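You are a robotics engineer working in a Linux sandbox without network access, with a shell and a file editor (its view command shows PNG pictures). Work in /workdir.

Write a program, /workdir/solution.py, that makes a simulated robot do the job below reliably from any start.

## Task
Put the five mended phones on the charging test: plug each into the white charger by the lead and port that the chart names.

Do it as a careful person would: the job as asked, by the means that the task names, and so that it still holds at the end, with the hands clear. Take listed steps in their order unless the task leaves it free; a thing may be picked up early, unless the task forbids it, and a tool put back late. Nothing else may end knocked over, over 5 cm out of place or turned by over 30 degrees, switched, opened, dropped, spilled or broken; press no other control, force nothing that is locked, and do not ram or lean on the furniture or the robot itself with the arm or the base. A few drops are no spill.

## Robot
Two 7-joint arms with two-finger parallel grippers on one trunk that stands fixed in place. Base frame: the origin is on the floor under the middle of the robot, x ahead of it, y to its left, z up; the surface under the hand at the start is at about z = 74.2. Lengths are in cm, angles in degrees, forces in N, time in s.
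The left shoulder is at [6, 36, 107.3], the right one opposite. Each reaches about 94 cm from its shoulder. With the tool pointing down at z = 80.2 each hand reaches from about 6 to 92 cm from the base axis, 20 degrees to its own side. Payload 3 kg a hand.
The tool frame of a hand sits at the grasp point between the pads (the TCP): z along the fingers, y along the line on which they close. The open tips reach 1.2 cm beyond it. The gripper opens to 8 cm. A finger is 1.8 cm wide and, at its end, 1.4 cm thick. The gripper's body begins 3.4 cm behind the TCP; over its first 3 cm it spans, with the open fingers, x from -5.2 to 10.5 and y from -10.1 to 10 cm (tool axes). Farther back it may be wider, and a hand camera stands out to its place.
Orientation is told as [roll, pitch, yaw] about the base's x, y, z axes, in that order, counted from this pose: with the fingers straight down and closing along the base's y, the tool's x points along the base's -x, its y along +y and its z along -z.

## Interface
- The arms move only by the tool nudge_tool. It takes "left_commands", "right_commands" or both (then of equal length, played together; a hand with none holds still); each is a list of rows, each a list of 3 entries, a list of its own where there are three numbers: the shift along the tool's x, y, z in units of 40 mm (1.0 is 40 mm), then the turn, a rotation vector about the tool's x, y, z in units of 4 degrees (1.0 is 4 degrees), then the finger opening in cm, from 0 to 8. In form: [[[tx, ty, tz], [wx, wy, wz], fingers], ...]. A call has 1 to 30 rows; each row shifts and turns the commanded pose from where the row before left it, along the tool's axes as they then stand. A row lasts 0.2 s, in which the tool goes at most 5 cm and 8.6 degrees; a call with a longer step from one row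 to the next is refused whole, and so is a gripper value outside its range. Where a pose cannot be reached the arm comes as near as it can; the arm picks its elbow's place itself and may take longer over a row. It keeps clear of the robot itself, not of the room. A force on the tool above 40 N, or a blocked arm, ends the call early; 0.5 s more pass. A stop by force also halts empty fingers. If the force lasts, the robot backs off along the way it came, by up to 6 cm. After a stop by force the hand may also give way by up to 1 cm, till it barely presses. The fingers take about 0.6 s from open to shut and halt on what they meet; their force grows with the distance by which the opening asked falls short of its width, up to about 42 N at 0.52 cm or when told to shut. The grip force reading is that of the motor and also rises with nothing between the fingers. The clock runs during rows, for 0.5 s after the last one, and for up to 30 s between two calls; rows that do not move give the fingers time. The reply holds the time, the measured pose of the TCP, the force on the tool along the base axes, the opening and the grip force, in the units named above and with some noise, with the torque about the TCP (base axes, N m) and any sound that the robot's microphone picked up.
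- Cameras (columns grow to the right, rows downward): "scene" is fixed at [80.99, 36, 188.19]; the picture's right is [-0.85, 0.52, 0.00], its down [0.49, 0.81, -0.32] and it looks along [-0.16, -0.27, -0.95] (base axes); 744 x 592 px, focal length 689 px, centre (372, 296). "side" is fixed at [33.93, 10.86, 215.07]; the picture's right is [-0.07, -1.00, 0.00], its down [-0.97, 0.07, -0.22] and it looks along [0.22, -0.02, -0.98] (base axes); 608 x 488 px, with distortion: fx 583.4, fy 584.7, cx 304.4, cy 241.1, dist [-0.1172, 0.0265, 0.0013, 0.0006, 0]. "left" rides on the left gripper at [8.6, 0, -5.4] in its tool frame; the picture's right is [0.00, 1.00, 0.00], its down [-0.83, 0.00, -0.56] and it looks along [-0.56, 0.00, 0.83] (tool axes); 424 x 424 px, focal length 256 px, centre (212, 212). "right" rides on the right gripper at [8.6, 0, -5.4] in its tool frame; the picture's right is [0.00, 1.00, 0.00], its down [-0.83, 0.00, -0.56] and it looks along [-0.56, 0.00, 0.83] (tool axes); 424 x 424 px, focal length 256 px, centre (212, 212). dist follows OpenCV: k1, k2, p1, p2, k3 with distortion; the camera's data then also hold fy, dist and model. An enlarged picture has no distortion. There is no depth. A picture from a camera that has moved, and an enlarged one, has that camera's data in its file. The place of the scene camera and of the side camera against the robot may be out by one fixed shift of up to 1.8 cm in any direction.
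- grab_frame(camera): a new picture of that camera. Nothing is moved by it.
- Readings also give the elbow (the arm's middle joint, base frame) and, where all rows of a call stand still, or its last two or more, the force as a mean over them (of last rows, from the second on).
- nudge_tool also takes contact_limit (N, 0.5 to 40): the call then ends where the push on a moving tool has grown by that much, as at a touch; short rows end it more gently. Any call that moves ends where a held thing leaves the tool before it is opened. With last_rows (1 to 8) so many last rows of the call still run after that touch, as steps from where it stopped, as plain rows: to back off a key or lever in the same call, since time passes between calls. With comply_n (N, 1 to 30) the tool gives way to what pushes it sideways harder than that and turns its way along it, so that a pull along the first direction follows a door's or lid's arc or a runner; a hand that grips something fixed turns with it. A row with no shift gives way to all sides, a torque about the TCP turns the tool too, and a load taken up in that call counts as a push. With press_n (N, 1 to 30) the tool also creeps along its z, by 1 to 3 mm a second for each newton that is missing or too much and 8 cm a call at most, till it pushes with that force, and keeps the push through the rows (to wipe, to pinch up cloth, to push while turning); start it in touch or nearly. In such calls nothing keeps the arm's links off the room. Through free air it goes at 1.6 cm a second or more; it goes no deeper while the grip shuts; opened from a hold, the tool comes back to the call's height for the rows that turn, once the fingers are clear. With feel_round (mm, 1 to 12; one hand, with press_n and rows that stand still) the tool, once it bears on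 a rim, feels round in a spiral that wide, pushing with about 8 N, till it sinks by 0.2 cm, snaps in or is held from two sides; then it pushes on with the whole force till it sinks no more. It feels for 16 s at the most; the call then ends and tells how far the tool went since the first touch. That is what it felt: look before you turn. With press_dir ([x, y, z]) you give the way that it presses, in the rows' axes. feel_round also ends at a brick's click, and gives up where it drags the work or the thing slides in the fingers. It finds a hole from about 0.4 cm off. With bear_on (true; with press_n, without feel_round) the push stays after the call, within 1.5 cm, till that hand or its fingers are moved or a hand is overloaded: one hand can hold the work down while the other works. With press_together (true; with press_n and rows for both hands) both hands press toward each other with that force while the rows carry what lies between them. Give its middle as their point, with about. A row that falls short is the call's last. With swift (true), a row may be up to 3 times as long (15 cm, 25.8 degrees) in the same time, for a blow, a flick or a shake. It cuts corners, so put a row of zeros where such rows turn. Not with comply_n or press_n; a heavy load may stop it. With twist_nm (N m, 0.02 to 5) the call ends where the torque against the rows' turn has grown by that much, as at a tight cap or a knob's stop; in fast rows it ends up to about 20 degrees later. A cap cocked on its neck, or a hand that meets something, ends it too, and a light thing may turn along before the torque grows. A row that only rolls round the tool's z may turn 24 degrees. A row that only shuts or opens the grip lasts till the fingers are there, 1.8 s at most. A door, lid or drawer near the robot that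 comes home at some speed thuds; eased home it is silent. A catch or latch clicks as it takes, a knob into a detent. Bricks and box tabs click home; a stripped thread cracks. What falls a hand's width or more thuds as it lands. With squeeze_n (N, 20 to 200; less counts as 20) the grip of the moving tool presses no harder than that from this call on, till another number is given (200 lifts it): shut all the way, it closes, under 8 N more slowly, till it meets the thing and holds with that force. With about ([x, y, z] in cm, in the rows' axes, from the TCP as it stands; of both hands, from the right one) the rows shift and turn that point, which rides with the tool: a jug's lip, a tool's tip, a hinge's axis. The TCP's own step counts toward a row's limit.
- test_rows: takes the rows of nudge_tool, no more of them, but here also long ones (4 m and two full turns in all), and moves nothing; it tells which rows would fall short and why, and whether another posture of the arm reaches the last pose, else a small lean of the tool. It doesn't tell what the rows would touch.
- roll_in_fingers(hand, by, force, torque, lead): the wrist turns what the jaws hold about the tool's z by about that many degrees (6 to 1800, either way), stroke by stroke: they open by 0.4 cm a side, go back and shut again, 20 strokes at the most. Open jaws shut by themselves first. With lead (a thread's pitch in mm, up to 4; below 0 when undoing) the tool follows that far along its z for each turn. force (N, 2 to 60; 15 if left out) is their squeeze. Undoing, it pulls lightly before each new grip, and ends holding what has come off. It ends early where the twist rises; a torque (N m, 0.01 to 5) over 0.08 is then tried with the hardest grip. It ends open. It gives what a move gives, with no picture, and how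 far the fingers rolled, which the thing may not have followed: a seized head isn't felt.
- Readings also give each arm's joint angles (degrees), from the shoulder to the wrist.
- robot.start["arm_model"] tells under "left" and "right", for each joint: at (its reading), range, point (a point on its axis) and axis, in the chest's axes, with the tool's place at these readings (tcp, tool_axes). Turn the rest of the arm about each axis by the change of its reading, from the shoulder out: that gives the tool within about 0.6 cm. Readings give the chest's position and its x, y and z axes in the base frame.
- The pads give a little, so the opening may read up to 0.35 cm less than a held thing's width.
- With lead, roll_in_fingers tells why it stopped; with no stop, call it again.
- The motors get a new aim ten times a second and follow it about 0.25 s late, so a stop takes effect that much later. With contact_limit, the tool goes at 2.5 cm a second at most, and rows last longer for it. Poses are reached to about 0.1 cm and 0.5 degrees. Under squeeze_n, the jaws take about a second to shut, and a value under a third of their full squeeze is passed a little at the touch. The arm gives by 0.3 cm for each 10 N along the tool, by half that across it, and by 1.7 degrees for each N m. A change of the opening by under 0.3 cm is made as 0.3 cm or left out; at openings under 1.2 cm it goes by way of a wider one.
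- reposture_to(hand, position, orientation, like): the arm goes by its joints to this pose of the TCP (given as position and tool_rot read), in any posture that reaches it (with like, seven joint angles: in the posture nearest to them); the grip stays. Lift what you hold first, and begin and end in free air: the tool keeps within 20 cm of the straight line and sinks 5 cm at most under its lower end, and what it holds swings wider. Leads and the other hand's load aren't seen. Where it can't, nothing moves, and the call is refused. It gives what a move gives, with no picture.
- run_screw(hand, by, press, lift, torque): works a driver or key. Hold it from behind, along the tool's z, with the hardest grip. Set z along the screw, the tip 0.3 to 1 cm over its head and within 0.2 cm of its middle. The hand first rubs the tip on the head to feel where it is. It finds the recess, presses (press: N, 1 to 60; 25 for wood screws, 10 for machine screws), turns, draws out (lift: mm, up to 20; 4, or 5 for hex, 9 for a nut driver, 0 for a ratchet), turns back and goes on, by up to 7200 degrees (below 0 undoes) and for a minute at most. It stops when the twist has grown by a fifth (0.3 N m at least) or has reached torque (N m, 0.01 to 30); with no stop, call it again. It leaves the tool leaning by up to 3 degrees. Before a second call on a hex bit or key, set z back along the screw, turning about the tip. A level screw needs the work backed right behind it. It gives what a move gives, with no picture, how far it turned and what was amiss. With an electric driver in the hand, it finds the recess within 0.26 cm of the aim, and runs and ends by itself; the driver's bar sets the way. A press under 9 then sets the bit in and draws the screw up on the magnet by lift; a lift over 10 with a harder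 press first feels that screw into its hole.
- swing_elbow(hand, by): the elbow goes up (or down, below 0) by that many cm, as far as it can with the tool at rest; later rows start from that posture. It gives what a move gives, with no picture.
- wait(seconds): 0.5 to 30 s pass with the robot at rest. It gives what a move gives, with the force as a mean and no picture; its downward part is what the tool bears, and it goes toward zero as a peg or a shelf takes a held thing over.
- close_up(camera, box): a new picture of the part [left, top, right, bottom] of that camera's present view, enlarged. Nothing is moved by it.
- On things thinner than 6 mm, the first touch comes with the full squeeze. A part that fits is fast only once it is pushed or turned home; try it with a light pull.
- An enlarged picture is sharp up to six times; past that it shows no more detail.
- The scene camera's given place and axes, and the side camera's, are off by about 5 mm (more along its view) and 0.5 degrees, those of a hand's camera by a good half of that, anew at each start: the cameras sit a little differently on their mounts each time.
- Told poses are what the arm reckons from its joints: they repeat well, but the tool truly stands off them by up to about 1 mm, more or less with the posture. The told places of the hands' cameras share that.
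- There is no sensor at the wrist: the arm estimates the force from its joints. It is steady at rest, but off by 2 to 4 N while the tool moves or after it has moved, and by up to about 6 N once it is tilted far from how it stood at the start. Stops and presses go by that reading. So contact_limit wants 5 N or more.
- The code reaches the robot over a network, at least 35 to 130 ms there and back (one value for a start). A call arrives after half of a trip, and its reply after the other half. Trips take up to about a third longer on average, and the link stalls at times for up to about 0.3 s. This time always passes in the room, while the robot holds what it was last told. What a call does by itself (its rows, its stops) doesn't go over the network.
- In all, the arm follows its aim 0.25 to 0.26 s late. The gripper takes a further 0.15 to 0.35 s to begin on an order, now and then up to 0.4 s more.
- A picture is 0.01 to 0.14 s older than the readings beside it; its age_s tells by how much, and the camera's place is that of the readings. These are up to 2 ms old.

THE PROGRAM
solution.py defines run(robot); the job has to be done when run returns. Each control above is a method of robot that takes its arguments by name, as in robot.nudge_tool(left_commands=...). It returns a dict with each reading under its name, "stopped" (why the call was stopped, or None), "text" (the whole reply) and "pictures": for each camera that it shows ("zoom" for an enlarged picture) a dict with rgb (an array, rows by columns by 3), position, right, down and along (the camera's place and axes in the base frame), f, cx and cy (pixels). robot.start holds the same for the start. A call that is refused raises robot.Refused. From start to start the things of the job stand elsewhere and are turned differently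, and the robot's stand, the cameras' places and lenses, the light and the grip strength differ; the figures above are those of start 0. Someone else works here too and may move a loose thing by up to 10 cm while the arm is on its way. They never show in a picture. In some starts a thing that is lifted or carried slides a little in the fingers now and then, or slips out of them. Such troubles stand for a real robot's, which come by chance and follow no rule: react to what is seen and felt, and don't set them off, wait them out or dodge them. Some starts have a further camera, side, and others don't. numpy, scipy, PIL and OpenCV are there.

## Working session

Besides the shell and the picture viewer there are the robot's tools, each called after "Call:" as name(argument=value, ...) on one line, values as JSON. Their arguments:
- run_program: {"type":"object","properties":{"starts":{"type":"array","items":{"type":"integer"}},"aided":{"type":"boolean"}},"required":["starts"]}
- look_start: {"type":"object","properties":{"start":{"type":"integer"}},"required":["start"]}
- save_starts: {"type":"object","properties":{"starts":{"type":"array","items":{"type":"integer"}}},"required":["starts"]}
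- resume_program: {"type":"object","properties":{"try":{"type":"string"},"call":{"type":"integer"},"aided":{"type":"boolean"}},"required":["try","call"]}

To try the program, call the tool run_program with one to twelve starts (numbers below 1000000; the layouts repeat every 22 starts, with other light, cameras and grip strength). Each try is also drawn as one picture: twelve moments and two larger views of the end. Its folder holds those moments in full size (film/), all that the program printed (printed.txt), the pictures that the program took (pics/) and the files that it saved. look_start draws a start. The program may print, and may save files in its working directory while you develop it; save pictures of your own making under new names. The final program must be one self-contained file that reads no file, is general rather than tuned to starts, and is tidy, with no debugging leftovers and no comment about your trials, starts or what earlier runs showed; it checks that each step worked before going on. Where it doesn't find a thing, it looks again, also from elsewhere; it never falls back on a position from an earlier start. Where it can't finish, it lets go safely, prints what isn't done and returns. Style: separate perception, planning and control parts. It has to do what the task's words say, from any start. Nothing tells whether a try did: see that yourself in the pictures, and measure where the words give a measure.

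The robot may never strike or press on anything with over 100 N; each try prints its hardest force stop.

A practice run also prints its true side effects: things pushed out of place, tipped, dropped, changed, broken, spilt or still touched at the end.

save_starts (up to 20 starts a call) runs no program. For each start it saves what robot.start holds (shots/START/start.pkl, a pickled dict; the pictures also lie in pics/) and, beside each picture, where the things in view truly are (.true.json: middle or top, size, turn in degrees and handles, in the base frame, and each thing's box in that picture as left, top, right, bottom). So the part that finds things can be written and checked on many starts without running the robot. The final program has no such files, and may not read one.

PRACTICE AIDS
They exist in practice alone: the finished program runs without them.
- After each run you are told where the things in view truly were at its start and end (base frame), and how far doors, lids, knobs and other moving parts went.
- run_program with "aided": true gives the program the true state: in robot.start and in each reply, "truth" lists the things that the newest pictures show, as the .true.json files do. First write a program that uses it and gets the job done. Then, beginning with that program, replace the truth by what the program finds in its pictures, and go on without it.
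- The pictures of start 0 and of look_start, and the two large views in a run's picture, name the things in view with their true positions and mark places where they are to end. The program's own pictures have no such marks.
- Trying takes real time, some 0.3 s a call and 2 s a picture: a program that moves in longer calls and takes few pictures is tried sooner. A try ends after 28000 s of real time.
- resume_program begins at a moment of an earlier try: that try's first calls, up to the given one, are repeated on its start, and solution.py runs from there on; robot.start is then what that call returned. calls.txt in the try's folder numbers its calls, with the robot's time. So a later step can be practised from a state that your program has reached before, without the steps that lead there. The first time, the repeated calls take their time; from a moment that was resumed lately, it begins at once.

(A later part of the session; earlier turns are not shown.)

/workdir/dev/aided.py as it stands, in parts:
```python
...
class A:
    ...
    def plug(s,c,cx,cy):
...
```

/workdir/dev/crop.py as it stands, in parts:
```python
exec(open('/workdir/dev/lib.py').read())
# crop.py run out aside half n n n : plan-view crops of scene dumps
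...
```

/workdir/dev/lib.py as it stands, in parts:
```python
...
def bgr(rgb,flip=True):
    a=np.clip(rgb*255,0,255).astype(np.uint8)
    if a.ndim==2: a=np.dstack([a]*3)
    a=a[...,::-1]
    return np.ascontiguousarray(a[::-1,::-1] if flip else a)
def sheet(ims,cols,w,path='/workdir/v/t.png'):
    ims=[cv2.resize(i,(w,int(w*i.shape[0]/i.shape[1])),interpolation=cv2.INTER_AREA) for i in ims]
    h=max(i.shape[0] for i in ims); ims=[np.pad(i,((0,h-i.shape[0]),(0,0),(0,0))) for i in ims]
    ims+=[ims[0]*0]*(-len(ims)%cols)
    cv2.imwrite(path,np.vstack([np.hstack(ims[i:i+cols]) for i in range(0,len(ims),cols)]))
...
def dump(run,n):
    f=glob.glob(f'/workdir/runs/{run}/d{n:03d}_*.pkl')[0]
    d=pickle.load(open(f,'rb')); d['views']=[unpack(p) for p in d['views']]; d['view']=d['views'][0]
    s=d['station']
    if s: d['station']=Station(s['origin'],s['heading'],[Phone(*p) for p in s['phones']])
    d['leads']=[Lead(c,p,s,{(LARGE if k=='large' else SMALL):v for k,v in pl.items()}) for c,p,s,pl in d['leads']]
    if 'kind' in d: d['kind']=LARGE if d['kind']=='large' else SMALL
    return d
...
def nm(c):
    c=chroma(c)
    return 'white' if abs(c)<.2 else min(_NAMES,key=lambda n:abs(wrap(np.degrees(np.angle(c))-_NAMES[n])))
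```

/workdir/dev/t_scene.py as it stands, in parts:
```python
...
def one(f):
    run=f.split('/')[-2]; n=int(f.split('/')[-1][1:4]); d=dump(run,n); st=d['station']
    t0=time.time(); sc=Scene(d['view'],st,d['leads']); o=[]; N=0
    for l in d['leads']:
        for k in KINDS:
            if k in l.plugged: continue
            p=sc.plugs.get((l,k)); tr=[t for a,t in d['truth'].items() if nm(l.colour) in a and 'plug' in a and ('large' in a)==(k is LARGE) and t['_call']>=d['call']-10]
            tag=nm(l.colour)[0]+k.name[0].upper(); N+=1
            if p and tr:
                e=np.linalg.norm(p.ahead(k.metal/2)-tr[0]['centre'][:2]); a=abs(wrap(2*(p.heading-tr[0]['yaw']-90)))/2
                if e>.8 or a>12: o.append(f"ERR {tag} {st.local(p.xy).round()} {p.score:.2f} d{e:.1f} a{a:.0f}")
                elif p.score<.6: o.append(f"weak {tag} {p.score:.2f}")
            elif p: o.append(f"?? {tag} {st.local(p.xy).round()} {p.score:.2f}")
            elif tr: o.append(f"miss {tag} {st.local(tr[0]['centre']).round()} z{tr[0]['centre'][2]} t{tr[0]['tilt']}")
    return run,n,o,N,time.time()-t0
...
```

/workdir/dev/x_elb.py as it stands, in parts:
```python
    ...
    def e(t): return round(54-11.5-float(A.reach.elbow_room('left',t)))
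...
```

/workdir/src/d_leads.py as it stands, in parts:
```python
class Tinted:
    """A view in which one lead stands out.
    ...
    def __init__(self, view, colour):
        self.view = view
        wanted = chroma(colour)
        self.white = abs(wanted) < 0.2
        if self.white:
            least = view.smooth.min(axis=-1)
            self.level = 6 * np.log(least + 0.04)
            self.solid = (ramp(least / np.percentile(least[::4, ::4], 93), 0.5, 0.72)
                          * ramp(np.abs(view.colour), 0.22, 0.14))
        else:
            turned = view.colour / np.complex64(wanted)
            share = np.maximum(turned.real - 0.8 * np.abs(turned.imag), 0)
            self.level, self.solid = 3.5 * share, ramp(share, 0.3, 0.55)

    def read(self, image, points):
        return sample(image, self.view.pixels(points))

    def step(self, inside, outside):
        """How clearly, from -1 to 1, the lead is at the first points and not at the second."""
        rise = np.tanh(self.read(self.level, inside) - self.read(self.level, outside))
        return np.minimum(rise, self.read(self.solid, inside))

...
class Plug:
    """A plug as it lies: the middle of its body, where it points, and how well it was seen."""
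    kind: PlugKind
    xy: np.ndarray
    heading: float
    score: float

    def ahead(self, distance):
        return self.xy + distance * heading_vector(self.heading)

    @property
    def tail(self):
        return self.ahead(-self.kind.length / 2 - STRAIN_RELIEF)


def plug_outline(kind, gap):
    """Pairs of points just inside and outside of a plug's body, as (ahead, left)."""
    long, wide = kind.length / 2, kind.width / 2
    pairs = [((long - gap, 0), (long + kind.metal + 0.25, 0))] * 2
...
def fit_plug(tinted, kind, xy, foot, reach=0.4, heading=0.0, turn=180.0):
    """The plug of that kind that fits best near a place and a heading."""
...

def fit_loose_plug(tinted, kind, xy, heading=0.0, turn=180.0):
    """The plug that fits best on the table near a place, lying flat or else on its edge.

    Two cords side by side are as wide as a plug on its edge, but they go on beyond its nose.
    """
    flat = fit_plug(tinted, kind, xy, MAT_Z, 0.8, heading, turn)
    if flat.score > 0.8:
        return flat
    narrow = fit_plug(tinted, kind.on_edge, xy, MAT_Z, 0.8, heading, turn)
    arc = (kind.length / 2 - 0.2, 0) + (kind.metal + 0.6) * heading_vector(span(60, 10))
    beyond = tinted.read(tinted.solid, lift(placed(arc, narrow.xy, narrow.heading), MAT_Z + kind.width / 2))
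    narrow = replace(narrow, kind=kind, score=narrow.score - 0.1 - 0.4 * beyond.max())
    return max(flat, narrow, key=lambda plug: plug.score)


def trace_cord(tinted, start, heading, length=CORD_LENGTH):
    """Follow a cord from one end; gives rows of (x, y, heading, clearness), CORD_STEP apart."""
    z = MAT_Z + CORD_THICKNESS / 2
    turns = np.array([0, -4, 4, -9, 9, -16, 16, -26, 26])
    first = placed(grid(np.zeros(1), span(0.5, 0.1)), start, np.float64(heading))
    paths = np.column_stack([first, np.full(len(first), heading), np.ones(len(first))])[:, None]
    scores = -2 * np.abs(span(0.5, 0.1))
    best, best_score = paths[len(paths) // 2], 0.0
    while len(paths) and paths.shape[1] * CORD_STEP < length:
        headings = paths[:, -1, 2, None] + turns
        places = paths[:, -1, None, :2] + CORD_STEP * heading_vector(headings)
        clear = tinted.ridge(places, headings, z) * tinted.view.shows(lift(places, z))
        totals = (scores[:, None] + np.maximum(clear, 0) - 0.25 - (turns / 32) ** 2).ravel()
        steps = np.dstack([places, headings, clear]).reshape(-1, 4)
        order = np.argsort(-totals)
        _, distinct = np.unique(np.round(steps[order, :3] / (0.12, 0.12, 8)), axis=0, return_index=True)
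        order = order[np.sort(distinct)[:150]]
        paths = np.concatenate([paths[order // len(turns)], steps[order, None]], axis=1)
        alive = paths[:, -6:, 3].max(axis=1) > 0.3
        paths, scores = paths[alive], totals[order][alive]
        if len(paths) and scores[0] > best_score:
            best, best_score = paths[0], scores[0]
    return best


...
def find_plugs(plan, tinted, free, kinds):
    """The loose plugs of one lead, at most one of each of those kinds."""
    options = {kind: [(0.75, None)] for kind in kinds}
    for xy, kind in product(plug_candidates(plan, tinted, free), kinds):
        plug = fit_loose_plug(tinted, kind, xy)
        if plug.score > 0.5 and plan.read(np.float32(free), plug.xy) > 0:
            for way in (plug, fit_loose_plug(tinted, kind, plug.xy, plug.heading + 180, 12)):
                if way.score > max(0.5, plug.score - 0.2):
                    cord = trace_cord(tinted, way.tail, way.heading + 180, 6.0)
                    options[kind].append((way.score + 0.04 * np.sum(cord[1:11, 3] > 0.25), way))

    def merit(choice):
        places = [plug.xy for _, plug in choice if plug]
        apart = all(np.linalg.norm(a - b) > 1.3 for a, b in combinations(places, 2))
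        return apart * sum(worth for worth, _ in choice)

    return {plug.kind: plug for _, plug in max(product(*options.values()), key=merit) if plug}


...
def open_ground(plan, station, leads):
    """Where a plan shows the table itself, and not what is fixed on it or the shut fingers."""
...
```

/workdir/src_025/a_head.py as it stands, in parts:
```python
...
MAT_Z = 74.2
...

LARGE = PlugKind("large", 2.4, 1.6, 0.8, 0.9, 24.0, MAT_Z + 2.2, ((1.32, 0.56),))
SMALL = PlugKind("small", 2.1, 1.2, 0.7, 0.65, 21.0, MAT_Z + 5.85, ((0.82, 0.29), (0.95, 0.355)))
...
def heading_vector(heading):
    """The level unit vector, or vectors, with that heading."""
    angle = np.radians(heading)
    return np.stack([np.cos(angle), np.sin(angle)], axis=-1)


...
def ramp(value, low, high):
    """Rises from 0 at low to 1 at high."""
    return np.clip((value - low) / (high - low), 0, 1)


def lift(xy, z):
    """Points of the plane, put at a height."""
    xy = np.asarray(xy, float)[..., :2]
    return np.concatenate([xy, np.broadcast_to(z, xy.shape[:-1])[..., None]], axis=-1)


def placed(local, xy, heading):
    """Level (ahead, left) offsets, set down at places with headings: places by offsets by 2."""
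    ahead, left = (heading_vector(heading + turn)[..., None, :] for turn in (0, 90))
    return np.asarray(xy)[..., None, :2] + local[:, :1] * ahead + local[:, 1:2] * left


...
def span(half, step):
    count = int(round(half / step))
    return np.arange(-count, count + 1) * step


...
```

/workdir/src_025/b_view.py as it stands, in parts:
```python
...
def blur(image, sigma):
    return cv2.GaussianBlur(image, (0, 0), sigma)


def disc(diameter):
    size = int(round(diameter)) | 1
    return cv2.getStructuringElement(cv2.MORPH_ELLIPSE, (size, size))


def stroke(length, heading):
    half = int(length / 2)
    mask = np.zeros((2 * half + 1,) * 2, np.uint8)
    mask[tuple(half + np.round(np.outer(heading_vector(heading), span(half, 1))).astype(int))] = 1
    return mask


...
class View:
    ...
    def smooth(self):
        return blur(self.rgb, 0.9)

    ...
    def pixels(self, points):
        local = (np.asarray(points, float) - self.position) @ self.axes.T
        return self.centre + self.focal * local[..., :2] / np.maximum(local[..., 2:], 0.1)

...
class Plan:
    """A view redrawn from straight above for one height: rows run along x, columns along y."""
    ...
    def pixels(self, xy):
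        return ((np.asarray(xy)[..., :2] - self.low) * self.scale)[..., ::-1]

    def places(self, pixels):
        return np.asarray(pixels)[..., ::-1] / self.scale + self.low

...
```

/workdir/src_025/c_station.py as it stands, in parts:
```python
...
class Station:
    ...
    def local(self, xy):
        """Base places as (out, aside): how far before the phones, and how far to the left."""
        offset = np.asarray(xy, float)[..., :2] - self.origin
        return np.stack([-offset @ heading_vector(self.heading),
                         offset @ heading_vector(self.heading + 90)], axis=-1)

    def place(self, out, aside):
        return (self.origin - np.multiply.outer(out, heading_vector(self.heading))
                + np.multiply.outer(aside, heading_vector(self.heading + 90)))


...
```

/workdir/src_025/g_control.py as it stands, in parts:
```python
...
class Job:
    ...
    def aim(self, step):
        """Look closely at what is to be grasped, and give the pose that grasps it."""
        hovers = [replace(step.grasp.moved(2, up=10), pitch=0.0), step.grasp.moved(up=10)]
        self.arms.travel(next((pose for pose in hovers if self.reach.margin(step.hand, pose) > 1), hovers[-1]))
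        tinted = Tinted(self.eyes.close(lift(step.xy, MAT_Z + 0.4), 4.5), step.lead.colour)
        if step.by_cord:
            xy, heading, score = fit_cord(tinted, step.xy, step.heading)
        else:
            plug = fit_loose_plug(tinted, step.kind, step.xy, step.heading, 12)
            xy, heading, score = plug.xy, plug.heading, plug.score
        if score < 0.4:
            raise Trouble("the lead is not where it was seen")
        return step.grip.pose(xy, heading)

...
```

```bash
cd /workdir; cat dev/crop.py; cat > dev/t9.py <<'E'
exec(open('/workdir/dev/lib.py').read())
# t9.py run:n:colour:kind:out:aside ...
ims=[]
for a in sys.argv[1:]:
    run,n,col,k,u,v=a.split(':'); d=dump(run,int(n)); st=d['station']; k=LARGE if k=='L' else SMALL
    l=[l for l in d['leads'] if nm(l.colour)==col][0]; t=Tinted(d['view'],l.colour); xy=st.place(float(u),float(v))
    f=fit_plug(t,k,xy,MAT_Z,0.8); e=fit_plug(t,k.on_edge,xy,MAT_Z,0.8); p=fit_loose_plug(t,k,xy)
    arc = (k.length / 2 - 0.2, 0) + (k.metal + 0.6) * heading_vector(span(60, 10))
    pts=lift(placed(arc, e.xy, e.heading), MAT_Z + k.width / 2)
    print(a,'flat %.2f %d edge %.2f %d loose %.2f'%(f.score,f.heading,e.score,e.heading,p.score),t.read(t.solid,pts).round(1))
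    c=d['view'].pixels(lift(xy,MAT_Z+.5)).astype(int); h=70
    def cut(im):
        im=np.pad(bgr(im,False),((h,h),(h,h),(0,0)))[c[1]:c[1]+2*h,c[0]:c[0]+2*h]; return cv2.resize(im,(420,420),interpolation=cv2.INTER_CUBIC)
    im=cut(d['view'].rgb)
    for q in d['view'].pixels(pts): cv2.circle(im,tuple(((q-c+h)*3).astype(int)),2,(0,0,255),-1)
    ims+=[im,cut(t.solid)]
sheet(ims,4,380)
E
python dev/t9.py 024_start57:46:white:S:37:-9 024_start57:74:white:S:35:-13 024_start57:83:white:S:33:-11 024_start39:35:white:S:24:6 024_start50:15:blue:L:9:-8 024_start50:15:blue:S:13:-9
```

```text
exec(open('/workdir/dev/lib.py').read())
# crop.py run out aside half n n n : plan-view crops of scene dumps
run=sys.argv[1]; o,a,h=map(float,sys.argv[2:5]); ims=[]
for n in sys.argv[5:]:
    d=dump(run,int(n)); st=d['station']; c=st.place(o,a)
    pl=Plan(d['view'],MAT_Z+.5,c-h,c+h,400/(2*h)); i=bgr(pl.rgb); cv2.putText(i,n,(5,20),0,.6,(0,255,255),2); ims.append(i)
sheet(ims,4,400)
024_start57:46:white:S:37:-9 flat 0.36 170 edge 0.88 163 loose 0.38 [1. 1. 1. 1. 1. 1. 1. 1. 1. 1. 1. 1. 1.]
024_start57:74:white:S:35:-13 flat 0.42 -152 edge 0.84 -156 loose 0.42 [1. 1. 1. 1. 1. 1. 1. 1. 1. 1. 1. 1. 1.]
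024_start57:83:white:S:33:-11 flat 0.49 -137 edge 0.66 -141 loose 0.49 [1. 1. 1. 1. 1. 1. 1. 1. 1. 1. 1. 1. 1.]
024_start39:35:white:S:24:6 flat 0.70 -116 edge 0.59 -119 loose 0.70 [1.  1.  1.  1.  1.  0.6 0.  0.2 1.  1.  1.  1.  1. ]
024_start50:15:blue:L:9:-8 flat 0.35 110 edge 0.76 117 loose 0.66 [0. 0. 0. 0. 0. 0. 0. 0. 0. 0. 0. 0. 0.]
024_start50:15:blue:S:13:-9 flat 0.69 114 edge 0.65 101 loose 0.69 [0. 0. 0. 0. 0. 0. 0. 0. 0. 0. 0. 0. 0.]
```

View /workdir/v/t.png

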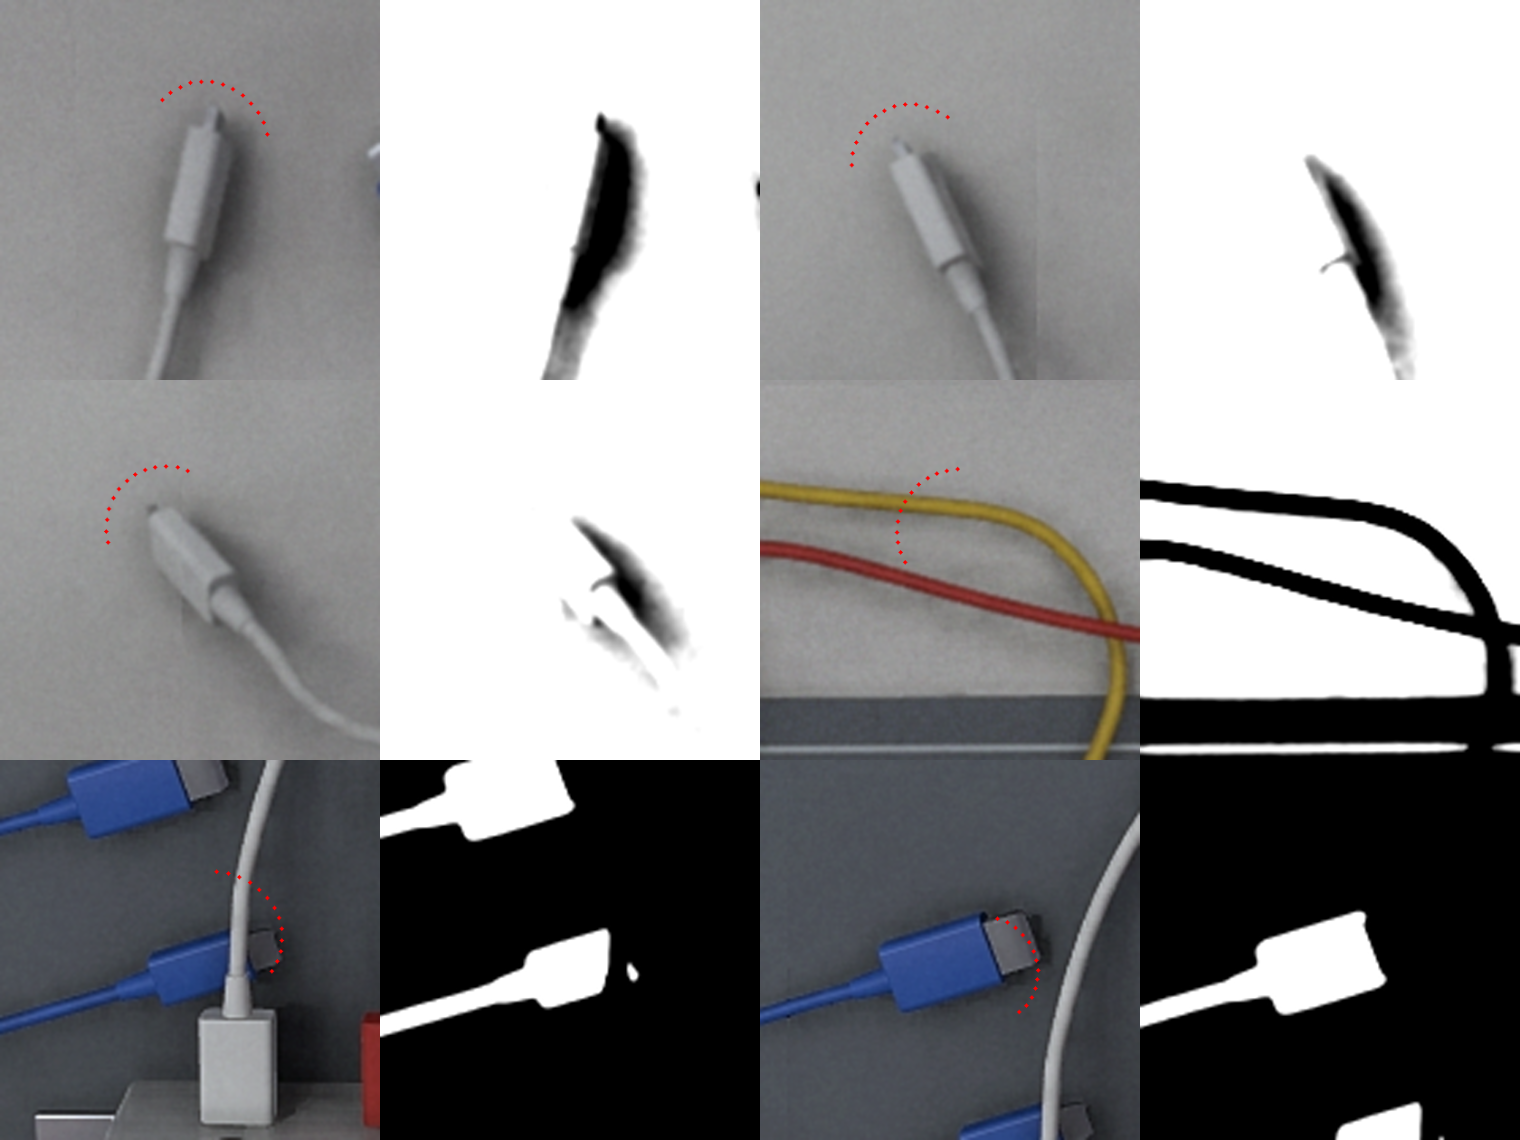

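```bash
cd /workdir; python - <<'E'
p='src/d_leads.py'; s=open(p).read()
old=s[s.index('def fit_loose_plug'):s.index('def trace_cord')]
new='''def fit_loose_plug(tinted, kind, xy, heading=0.0, turn=180.0):
    """The plug that fits best on the table near a place; a small one may stand on its edge.

    Two cords side by side are as wide as a plug on its edge, but they go on beyond its nose.
    """
    flat = fit_plug(tinted, kind, xy, MAT_Z, 0.8, heading, turn)
    if flat.score > 0.8 or kind is LARGE:
        return flat
    narrow, top = fit_plug(tinted, kind.on_edge, xy, MAT_Z, 0.8, heading, turn), MAT_Z + kind.width
    arc = (kind.length / 2 - 0.2, 0) + (kind.metal + 0.6) * heading_vector(span(60, 10))
    ends = tinted.step(lift(narrow.xy, top), lift(placed(arc, narrow.xy, narrow.heading), top - 0.6)).min()
    narrow = replace(narrow, kind=kind, score=narrow.score - 0.1 - 0.4 * ramp(ends, 0.3, 0.1))
    return max(flat, narrow, key=lambda plug: plug.score)


'''
open(p,'w').write(s.replace(old,new))
p='dev/t_scene.py'; s=open(p).read()
s=s.replace("            if p and tr:\n","            if p:\n                w=p.score+.04*np.sum(trace_cord(Tinted(d['view'],l.colour),p.tail,p.heading+180,6.)[1:11,3]>.25); tag+=f' w{w:.2f}'\n            if p and tr:\n").replace("elif p.score<.6:","elif p.score<.6 or w<.95:")
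open(p,'w').write(s)
E
export OMP_NUM_THREADS=1
(time python dev/t_scene.py '024*') 2>&1 | tail -70
```

```text
start25 17 miss rS [24.  5.] z74.3 t90; weak wS w0.98 0.58
start25 19 miss rS [24.  5.] z74.3 t90
start25 21 miss rS [24.  5.] z74.3 t90
start25 23 miss rS [24.  5.] z74.3 t90
start25 25 miss rS [24.  5.] z74.3 t90
start25 29 ERR gL w0.91 [29. -5.] 0.59 d10.7 a8; ERR gS w1.00 [30. -5.] 0.60 d7.9 a79; miss rS [24.  5.] z74.3 t90
start25 31 miss rS [24.  6.] z74.3 t90
start25 32 miss rS [24.  6.] z74.3 t90
start25 42 miss wS [ 25. -22.] z74.3 t90
start39 11 ERR gS w1.21 [19. 17.] 0.81 d5.7 a3
start39 13 ERR gS w1.21 [19. 16.] 0.81 d6.0 a2
start39 15 ERR gS w0.85 [19. 17.] 0.61 d6.6 a8
start39 17 ERR gS w1.12 [19. 17.] 0.72 d6.0 a5
start39 21 ERR gS w1.14 [19. 17.] 0.74 d6.0 a5
start39 23 ERR gS w1.12 [19. 17.] 0.72 d6.1 a6
start39 27 ERR gS w0.83 [19. 17.] 0.59 d6.8 a0
start39 35 ERR wS w1.09 [24.  6.] 0.69 d20.0 a44
start39 81 miss gL [15. 19.] z75.0 t90
start39 82 miss gL [15. 19.] z75.0 t90
start39 83 miss gL [15. 19.] z75.0 t90
start39 85 miss gL [15. 19.] z75.0 t90
start39 86 weak gL w0.93 0.53
start50 15 miss bS [ 9. -8.] z74.5 t90
start54 23 miss gS [27. 39.] z74.3 t90
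start57 74 ERR wS w1.14 [ 35. -13.] 0.74 d0.4 a89
start57 75 ERR wS w0.80 [ 35. -13.] 0.56 d0.5 a83
start57 76 ERR wS w1.20 [ 35. -13.] 0.80 d0.4 a87
start57 77 ERR wS w1.14 [ 35. -13.] 0.74 d0.4 a85
start57 78 ERR wS w1.13 [ 35. -13.] 0.73 d0.3 a89
start57 79 ERR wS w0.94 [ 35. -13.] 0.58 d0.5 a83
start57 80 ERR wS w1.20 [ 35. -13.] 0.80 d0.4 a87
start57 81 ERR wS w1.16 [ 35. -13.] 0.76 d0.5 a86
start57 83 miss wS [ 33. -11.] z74.9 t63
start57 84 miss wS [ 33. -11.] z74.9 t63
start57 85 ERR wS w1.14 [ 33. -11.] 0.74 d0.3 a28
start57 87 miss wS [ 33. -11.] z74.9 t63
start57 88 miss wS [ 33. -11.] z74.9 t63
start57 89 ERR wS w1.12 [ 33. -11.] 0.72 d0.3 a28
start57 91 ERR wS w0.92 [ 33. -11.] 0.52 d0.4 a35
156 scenes 806 plugs 42 bad mean t 6.0

real	7m51.755s
user	13m49.267s
sys	0m16.702s
```

```bash
cd /workdir; python - <<'E'
p='src/d_leads.py'; s=open(p).read()
old=s[s.index('    narrow, top = fit_plug(tinted, kind.on_edge'):s.index('    return max(flat, narrow')]
new='''    narrow = fit_plug(tinted, kind.on_edge, xy, MAT_Z, 0.8, heading, turn)
    onward = trace_cord(tinted, narrow.ahead(kind.length / 2), narrow.heading, 3.0)
    narrow = replace(narrow, kind=kind, score=narrow.score - 0.1 - 0.1 * np.sum(onward[2:, 3] > 0.25))
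'''
s=s.replace(old,new)
s=s.replace("self.level = 6 * np.log(least + 0.04)","self.level = 6 * np.log(view.smooth.max(axis=-1) + 0.04)")
open(p,'w').write(s)
E
export OMP_NUM_THREADS=1
(time python dev/t_scene.py '024*') 2>&1 | tail -70
```

```text
start25 17 miss rS [24.  5.] z74.3 t90; weak wS w0.99 0.59
start25 19 miss rS [24.  5.] z74.3 t90
start25 21 miss rS [24.  5.] z74.3 t90
start25 23 miss rS [24.  5.] z74.3 t90
start25 25 miss rS [24.  5.] z74.3 t90
start25 29 ERR gL w0.92 [29. -5.] 0.52 d11.6 a9; ERR gS w0.99 [29. -4.] 0.71 d6.0 a81; miss rS [24.  5.] z74.3 t90
start25 31 miss rS [24.  6.] z74.3 t90
start25 32 miss rS [24.  6.] z74.3 t90
start25 42 miss wS [ 25. -22.] z74.3 t90
start39 11 miss gS [13. 17.] z74.5 t90
start39 13 miss gS [13. 17.] z74.5 t90
start39 15 miss gS [13. 19.] z74.5 t90
start39 17 miss gS [13. 19.] z74.5 t90
start39 21 miss gS [13. 19.] z74.5 t90
start39 23 miss gS [13. 19.] z74.5 t90
start39 27 miss gS [13. 19.] z74.5 t90
start39 35 ERR wS w0.98 [22.  1.] 0.58 d17.2 a20
start39 81 miss gL [15. 19.] z75.0 t90
start39 82 miss gL [15. 19.] z75.0 t90
start39 83 miss gL [15. 19.] z75.0 t90
start39 85 miss gL [15. 19.] z75.0 t90
start39 86 weak gL w0.93 0.53
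start50 15 miss bS [ 9. -8.] z74.5 t90
start54 23 miss gS [27. 39.] z74.3 t90
start57 46 miss wS [37. -9.] z74.6 t90
start57 50 miss wS [37. -9.] z74.6 t90
start57 54 miss wS [37. -9.] z74.6 t90
start57 58 miss wS [37. -9.] z74.6 t90
start57 74 ERR wS w1.17 [ 35. -13.] 0.77 d0.4 a89
start57 75 ERR wS w0.97 [ 35. -13.] 0.69 d0.5 a83
start57 76 miss wS [ 35. -13.] z74.7 t80
start57 77 ERR wS w1.13 [ 35. -13.] 0.77 d0.4 a85
start57 78 ERR wS w1.16 [ 35. -13.] 0.76 d0.3 a89
start57 79 miss wS [ 35. -13.] z74.7 t80
start57 80 ERR wS w1.21 [ 35. -13.] 0.81 d0.4 a87
start57 81 ERR wS w1.18 [ 35. -13.] 0.78 d0.4 a86
start57 83 ERR wS w0.98 [ 33. -11.] 0.58 d0.3 a40
start57 84 miss wS [ 33. -11.] z74.9 t63
start57 85 ERR wS w1.15 [ 33. -11.] 0.75 d0.3 a28
start57 87 ERR wS w0.95 [ 33. -11.] 0.55 d0.2 a39
start57 88 miss wS [ 33. -11.] z74.9 t63
start57 89 ERR wS w1.13 [ 33. -11.] 0.73 d0.3 a28
start57 91 ERR wS w0.96 [ 33. -11.] 0.56 d0.2 a39
156 scenes 806 plugs 46 bad mean t 5.3

real	6m58.103s
user	13m30.151s
sys	0m14.404s
```

```bash
cd /workdir; export OMP_NUM_THREADS=1; sed -i "s/t.read(t.solid,pts).round(1))/trace_cord(t,e.ahead(k.length\/2),e.heading,3.)[:,3].round(1))/" dev/t9.py; python dev/t9.py 024_start57:46:white:S:37:-9 024_start57:76:white:S:35:-13 024_start39:35:white:S:22:1 024_start25:29:green:S:29:-4 024_start25:17:red:S:24:5 024_start25:42:white:S:25:-22
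```

```text
024_start57:46:white:S:37:-9 flat 0.37 170 edge 0.89 163 loose 0.79 [1.  0.7]
024_start57:76:white:S:35:-13 flat 0.37 -149 edge 0.91 -152 loose 0.81 [1.  0.7]
024_start39:35:white:S:22:1 flat 0.58 -83 edge 0.54 -89 loose 0.58 [1.  0.4]
024_start25:29:green:S:29:-4 flat 0.51 -132 edge 0.81 -144 loose 0.71 [1.  0.4]
024_start25:17:red:S:24:5 flat 0.72 -64 edge 0.67 -58 loose 0.72 [1.]
024_start25:42:white:S:25:-22 flat 0.37 -171 edge 0.39 -93 loose 0.37 [1.]
```

View /workdir/v/t.png

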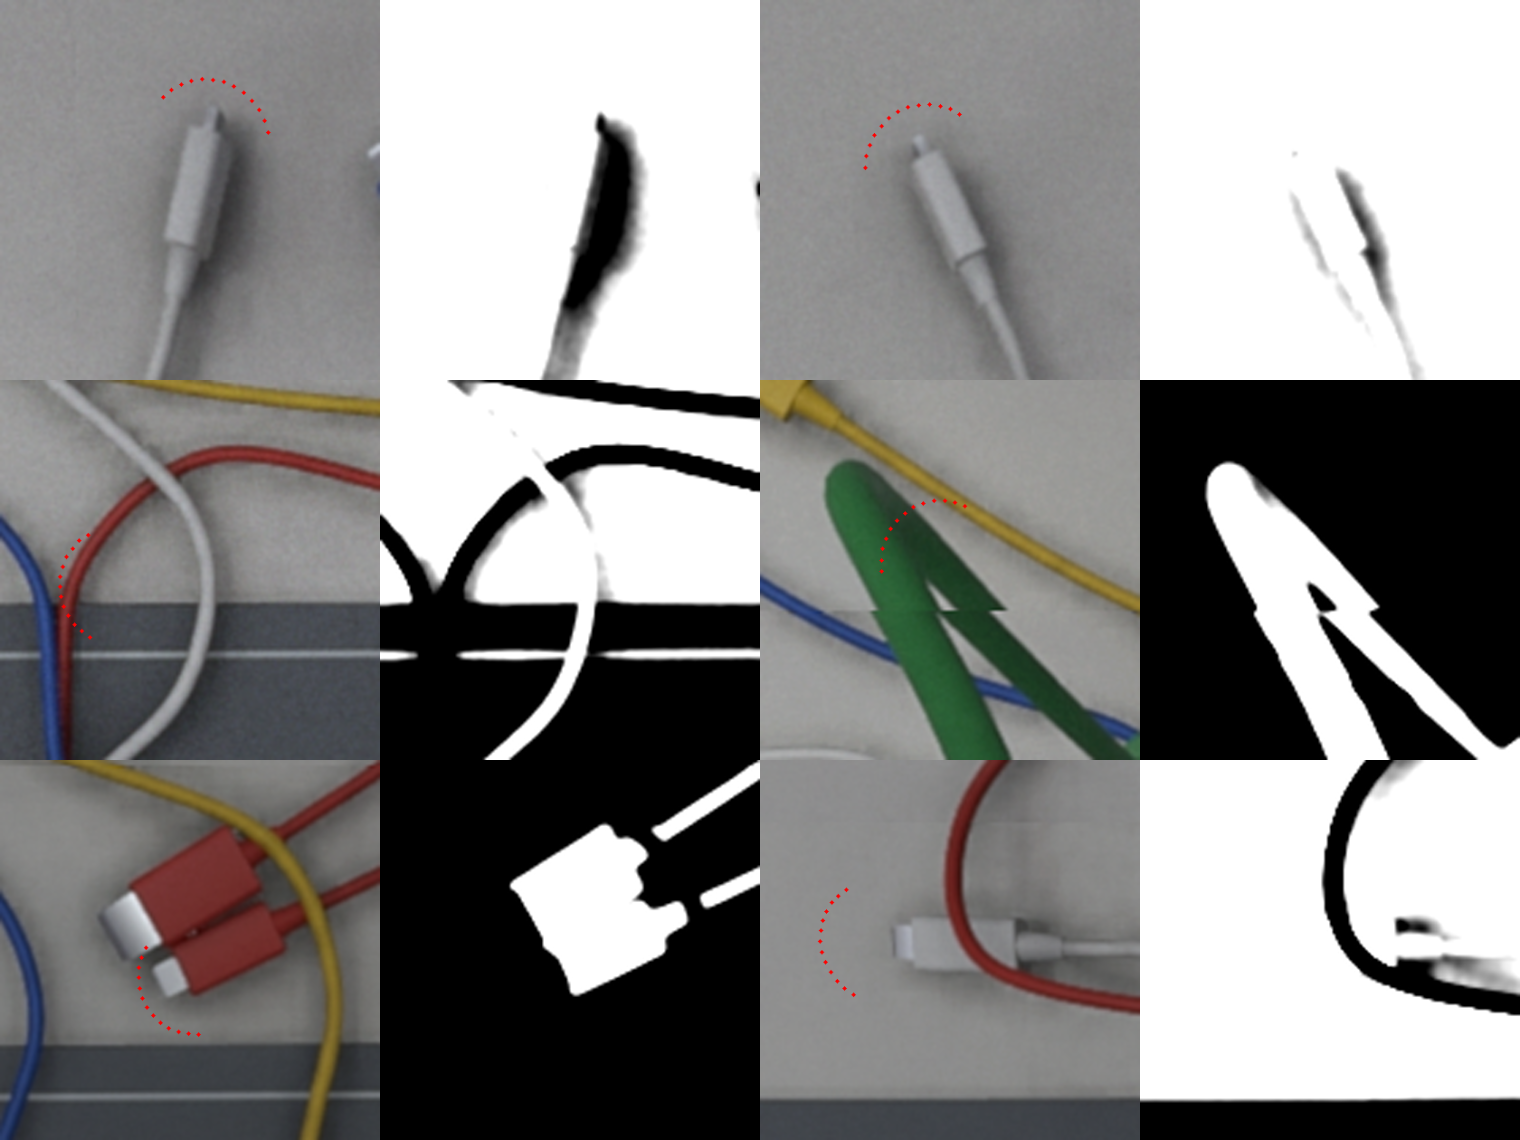

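```bash
cd /workdir; export OMP_NUM_THREADS=1; cat > dev/t10.py <<'E'
exec(open('/workdir/dev/lib.py').read())
ims=[]
for a in sys.argv[1:]:
    run,n,col=a.split(':'); d=dump(run,int(n)); station=st=d['station']; view=d['view']
    l=[l for l in d['leads'] if nm(l.colour)==col][0]; tinted=Tinted(view,l.colour)
    corners = station.place(np.array([50, 50, -10, -10]), np.array([-42, 48, -42, 48]))
    plan = Plan(view, MAT_Z + 0.5, corners.min(axis=0), corners.max(axis=0), 10)
    free = open_ground(plan, station, d['leads'])
    level, solid = (tinted.read(image, lift(plan.xy, plan.z)) for image in (tinted.level, tinted.solid))
    thick = cv2.morphologyEx(level, cv2.MORPH_OPEN, disc(0.5 * plan.scale))
    long = np.max([cv2.morphologyEx(thick, cv2.MORPH_OPEN, stroke(5 * plan.scale, heading)) for heading in np.arange(0, 180, 22.5)], axis=0)
    bump = blur(np.tanh(thick - long) * solid * free, 0.4 * plan.scale)
    peaks = np.argwhere((bump > 0.05) & (bump == cv2.dilate(bump, disc(1.2 * plan.scale))))
    peaks = peaks[np.argsort(-bump[peaks[:, 0], peaks[:, 1]])[:22]]
    print(a,' '.join(f"({u:.0f},{v:.0f}){b:.2f}" for (u,v),b in zip(st.local(plan.places(peaks[:, ::-1])),bump[peaks[:, 0], peaks[:, 1]])))
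    ims+=[bgr(plan.rgb),bgr(bump*2)]
sheet(ims,2,750)
E
python dev/t10.py 024_start57:46:white 024_start57:76:white  024_start39:35:white
```

```text
024_start57:46:white (37,-9)0.37 (29,-10)0.26 (11,-7)0.26 (21,-6)0.21 (13,-8)0.21 (22,7)0.20 (26,-4)0.20 (28,4)0.18 (-2,-37)0.18 (15,-8)0.16 (17,-37)0.14 (22,1)0.13 (-0,11)0.13 (25,2)0.13 (1,11)0.12 (28,-4)0.11 (26,7)0.11 (19,-7)0.10 (18,-7)0.10 (10,-38)0.08 (46,8)0.08 (28,27)0.06
024_start57:76:white (16,-42)0.65 (35,-13)0.44 (14,-6)0.29 (19,-40)0.27 (20,-4)0.18 (-2,-37)0.18 (-3,-37)0.16 (18,-5)0.15 (1,12)0.14 (32,-9)0.11 (16,-37)0.11 (7,-40)0.11 (34,-10)0.10 (9,-7)0.09 (-9,-38)0.07 (29,-42)0.06
024_start39:35:white (22,0)0.79 (35,-10)0.57 (0,11)0.49 (24,7)0.47 (28,-10)0.40 (23,3)0.37 (22,11)0.37 (25,1)0.36 (12,-20)0.36 (23,5)0.27 (20,1)0.23 (18,-0)0.23 (-3,-37)0.20 (9,-7)0.18 (23,-5)0.17 (25,-23)0.16 (23,-19)0.14 (23,-18)0.12 (23,-8)0.12 (24,-3)0.12 (13,-5)0.11 (22,-19)0.10
```

View /workdir/v/t.png

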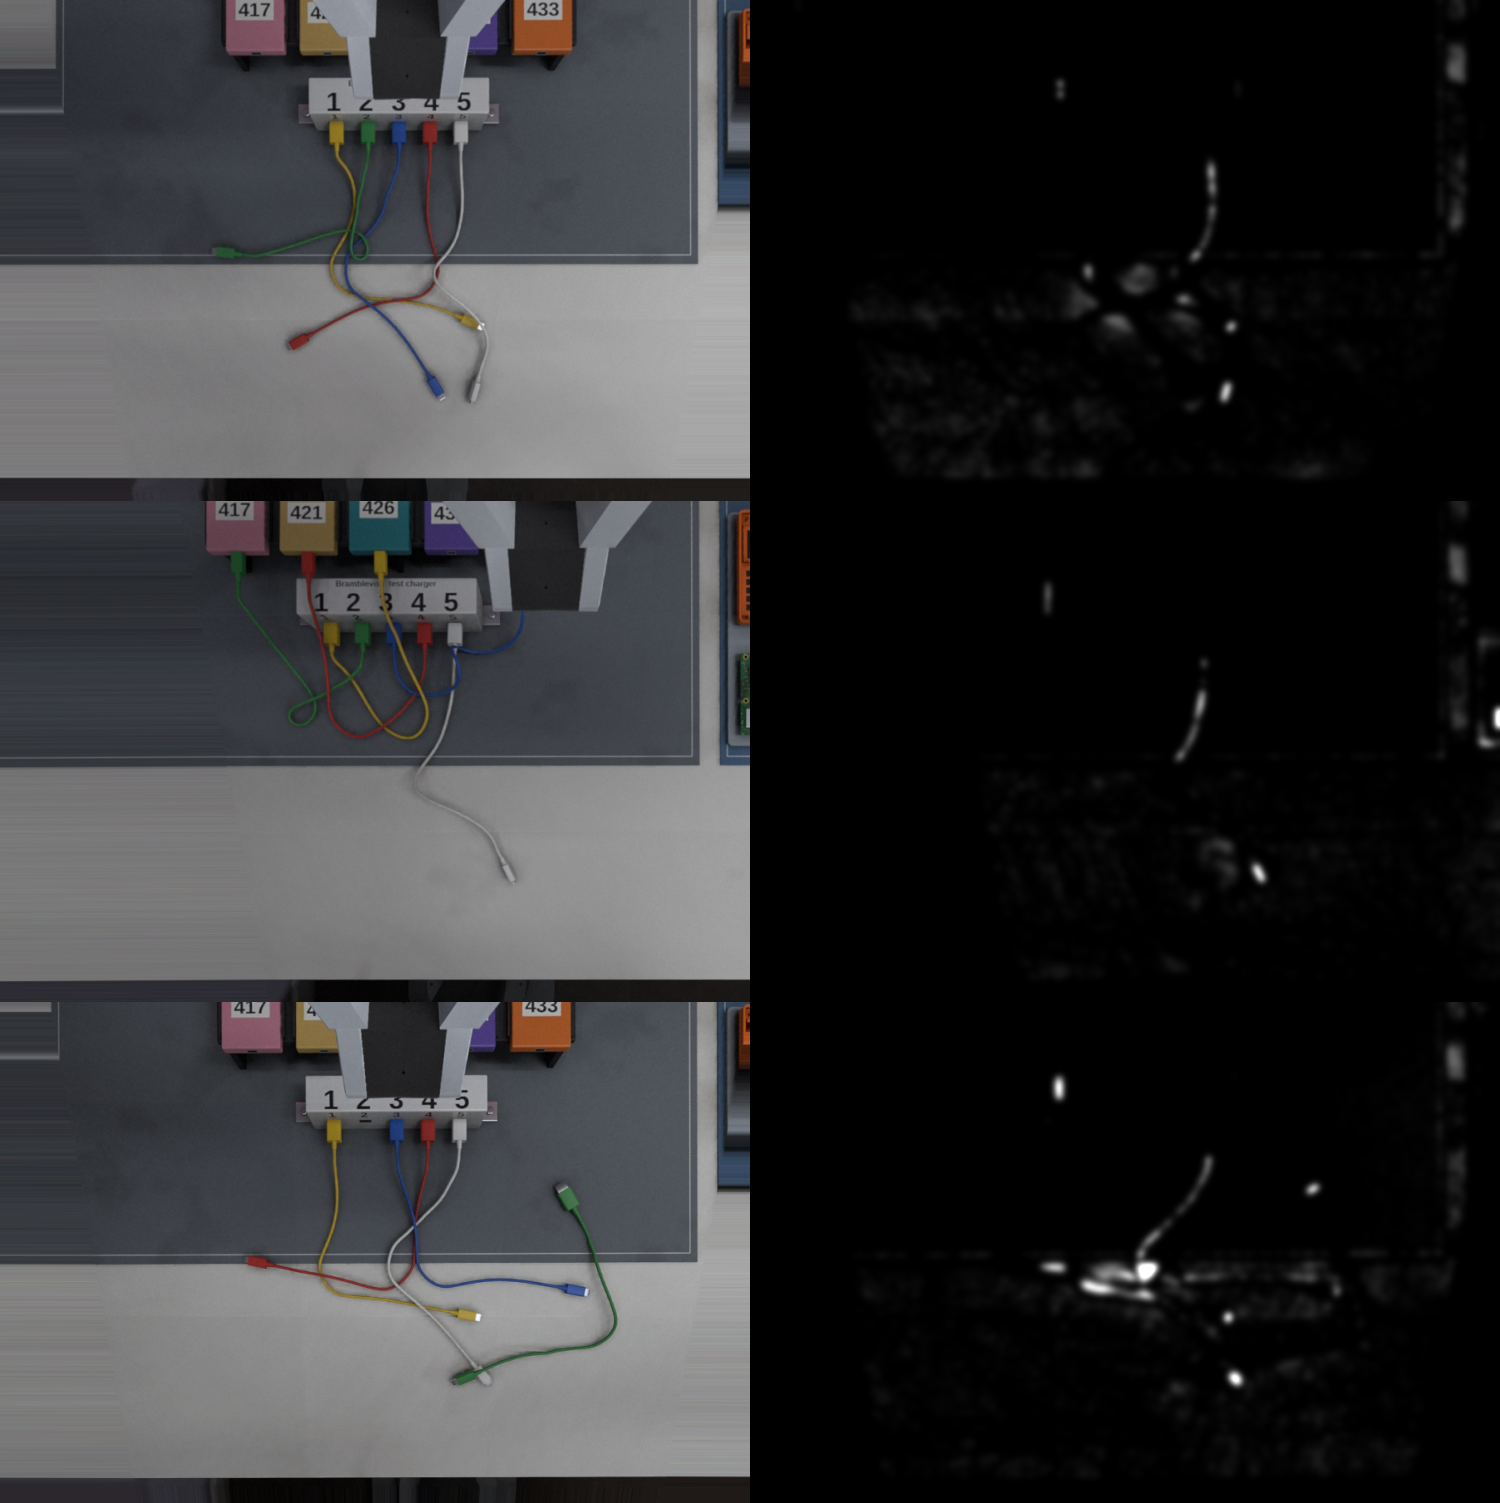

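```bash
cd /workdir; export OMP_NUM_THREADS=1; python - <<'E'
p='src/d_leads.py'; s=open(p).read()
old=s[s.index('def fit_loose_plug'):s.index('def trace_cord')]
new='''def fit_loose_plug(tinted, kind, xy, heading):
    """The plug that fits best on the table near a place and a heading, flat or on its edge.

    Two cords side by side are as wide as a plug on its edge, but they go on beyond its nose.
    """
    flat, *others = (fit_plug(tinted, shape, xy, MAT_Z, 0.8, heading, 12) for shape in kind.shapes)
    fits = [flat]
    for narrow in others:
        onward = trace_cord(tinted, narrow.ahead(kind.length / 2), narrow.heading, 3.0)
        fits.append(replace(narrow, kind=kind, score=narrow.score - 0.1 - 0.1 * np.sum(onward[2:, 3] > 0.25)))
    return max(fits, key=lambda plug: plug.score)


'''
s=s.replace(old,new)
old=s[s.index('        plug = fit_loose_plug(tinted, kind, xy)\n'):s.index('    def merit(choice)')]
new='''        rough = max((fit_plug(tinted, shape, xy, MAT_Z, 0.8) for shape in kind.shapes), key=lambda plug: plug.score)
        if rough.score > 0.5 and plan.read(np.float32(free), rough.xy) > 0:
            ways = [fit_loose_plug(tinted, kind, rough.xy, rough.heading + turn) for turn in (0, 180)]
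            for way in ways:
                if way.score > max(0.5, *(other.score - 0.2 for other in ways)):
                    cord = trace_cord(tinted, way.tail, way.heading + 180, 6.0)
                    options[kind].append((way.score + 0.04 * np.sum(cord[1:11, 3] > 0.25), way))

'''
s=s.replace(old,new)
open(p,'w').write(s)
p='src/a_head.py'; s=open(p).read()
old=s[s.index('    @property\n    def on_edge'):s.index('LARGE = PlugKind')]
new='''    @property
    def shapes(self):
        """How such a plug may lie: flat, and on its edge too if it is narrow."""
        on_edge = replace(self, width=self.height, height=self.width)
        return (self, on_edge) if self.width < 2 * self.height else (self,)


'''
open(p,'w').write(s.replace(old,new))
p='src/g_control.py'; s=open(p).read()
s=s.replace("fit_loose_plug(tinted, step.kind, step.xy, step.heading, 12)","fit_loose_plug(tinted, step.kind, step.xy, step.heading)")
open(p,'w').write(s)
E
(time python dev/t_scene.py '024*' ) > v/ts.txt 2>&1 &
python dev/t_held.py '024_start57' | cut -c1-170; wait; cat v/ts.txt
```

```text
024_start57 4 yel l fit [-0.01 -0.03] up -1.5 roll 0.0 0.7s true up 0 sc 0.98 err x -0.02 nose z -0.03 | prior 0.05 
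024_start57 8 red l fit [-0.01 -0.17] up -2.5 roll 0.0 0.8s true up -1 sc 0.99 err x -0.09 nose z -0.00 | prior 0.26 
024_start57 12 whi l fit [-0.01 -0.02] up -2.0 roll 2.0 0.8s true up 0 sc 0.94 err x -0.09 nose z -0.03 | prior 0.07 
024_start57 22 gre l fit [-0.04  0.04] up 5.0 roll 0.0 0.8s true up 7 sc 0.97 err x 0.01 nose z -0.06 | prior -0.28 
024_start57 30 blu l fit [-0.01 -0.04] up -0.5 roll 0.0 0.7s true up 1 sc 0.95 err x 0.02 nose z 0.00 | prior 0.06 
024_start57 41 whi s fit [-0.   -0.01] up -0.5 roll 2.0 0.7s true up 0 sc 0.97 err x -0.06 nose z 0.04 | prior 0.06 
024_start57 43 whi s fit [0.14 0.2 ] up 7.0 roll 0.0 5.0s true up 23 sc 0.75 err x 0.46 nose z -0.40 | prior -0.81 ***
024_start57 45 whi s fit [0.04 0.24] up 6.0 roll 0.0 6.2s true up 23 sc 0.75 err x 0.39 nose z -0.37 | prior -0.79 ***
024_start57 49 gre s fit [0.   0.01] up 0.5 roll -2.0 0.7s true up 1 sc 0.99 err x -0.03 nose z 0.07 | prior 0.04 
024_start57 53 blu s fit [0.01 0.02] up -1.0 roll 0.0 0.7s true up 0 sc 0.97 err x -0.15 nose z 0.02 | prior 0.03 
024_start57 57 red s fit [ 0.08 -0.07] up 1.5 roll 0.0 0.7s true up 0 sc 0.98 err x -0.03 nose z 0.04 | prior 0.06 
024_start57 63 yel s fit [0.03 0.08] up 0.5 roll 0.0 0.7s true up 2 sc 0.98 err x -0.24 nose z 0.10 | prior 0.00 
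start25 17 miss rS [24.  5.] z74.3 t90
start25 21 miss rS [24.  5.] z74.3 t90
start25 29 ERR gL w0.97 [29. -5.] 0.61 d11.2 a9; ERR gS w0.83 [26. -1.] 0.55 d1.2 a84
start25 31 miss rS [24.  6.] z74.3 t90
start25 32 miss rS [24.  6.] z74.3 t90
start25 42 ERR wS w0.77 [27. -3.] 0.53 d18.6 a12
start39 13 miss gS [13. 17.] z74.5 t90
start39 15 miss gS [13. 19.] z74.5 t90
start39 17 miss gS [13. 19.] z74.5 t90
start39 21 miss gS [13. 19.] z74.5 t90
start39 23 miss gS [13. 19.] z74.5 t90
start39 27 miss gS [13. 19.] z74.5 t90
start39 35 ERR wS w0.98 [22.  1.] 0.58 d17.2 a20
start39 81 miss gL [15. 19.] z75.0 t90
start39 82 miss gL [15. 19.] z75.0 t90
start39 83 miss gL [15. 19.] z75.0 t90
start39 85 miss gL [15. 19.] z75.0 t90
start39 86 weak gL w0.93 0.53
start54 23 miss gS [27. 39.] z74.3 t90
start57 74 ERR wS w1.17 [ 35. -13.] 0.77 d0.4 a89
start57 75 ERR wS w0.97 [ 35. -13.] 0.69 d0.5 a83
start57 76 ERR wS w1.21 [ 35. -13.] 0.81 d0.4 a87
start57 77 ERR wS w1.13 [ 35. -13.] 0.77 d0.4 a85
start57 78 ERR wS w1.16 [ 35. -13.] 0.76 d0.3 a89
start57 79 ERR wS w1.02 [ 35. -13.] 0.66 d0.5 a83
start57 80 ERR wS w1.21 [ 35. -13.] 0.81 d0.4 a87
start57 81 ERR wS w1.18 [ 35. -13.] 0.78 d0.4 a86
start57 83 ERR wS w0.98 [ 33. -11.] 0.58 d0.3 a40
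start57 84 miss wS [ 33. -11.] z74.9 t63
start57 85 ERR wS w1.15 [ 33. -11.] 0.75 d0.3 a28
start57 87 ERR wS w0.95 [ 33. -11.] 0.55 d0.2 a39
start57 88 miss wS [ 33. -11.] z74.9 t63
start57 89 ERR wS w1.13 [ 33. -11.] 0.73 d0.3 a28
start57 91 ERR wS w0.96 [ 33. -11.] 0.56 d0.2 a39
156 scenes 806 plugs 35 bad mean t 6.1

real	8m3.313s
user	15m14.398s
sys	0m16.666s
```

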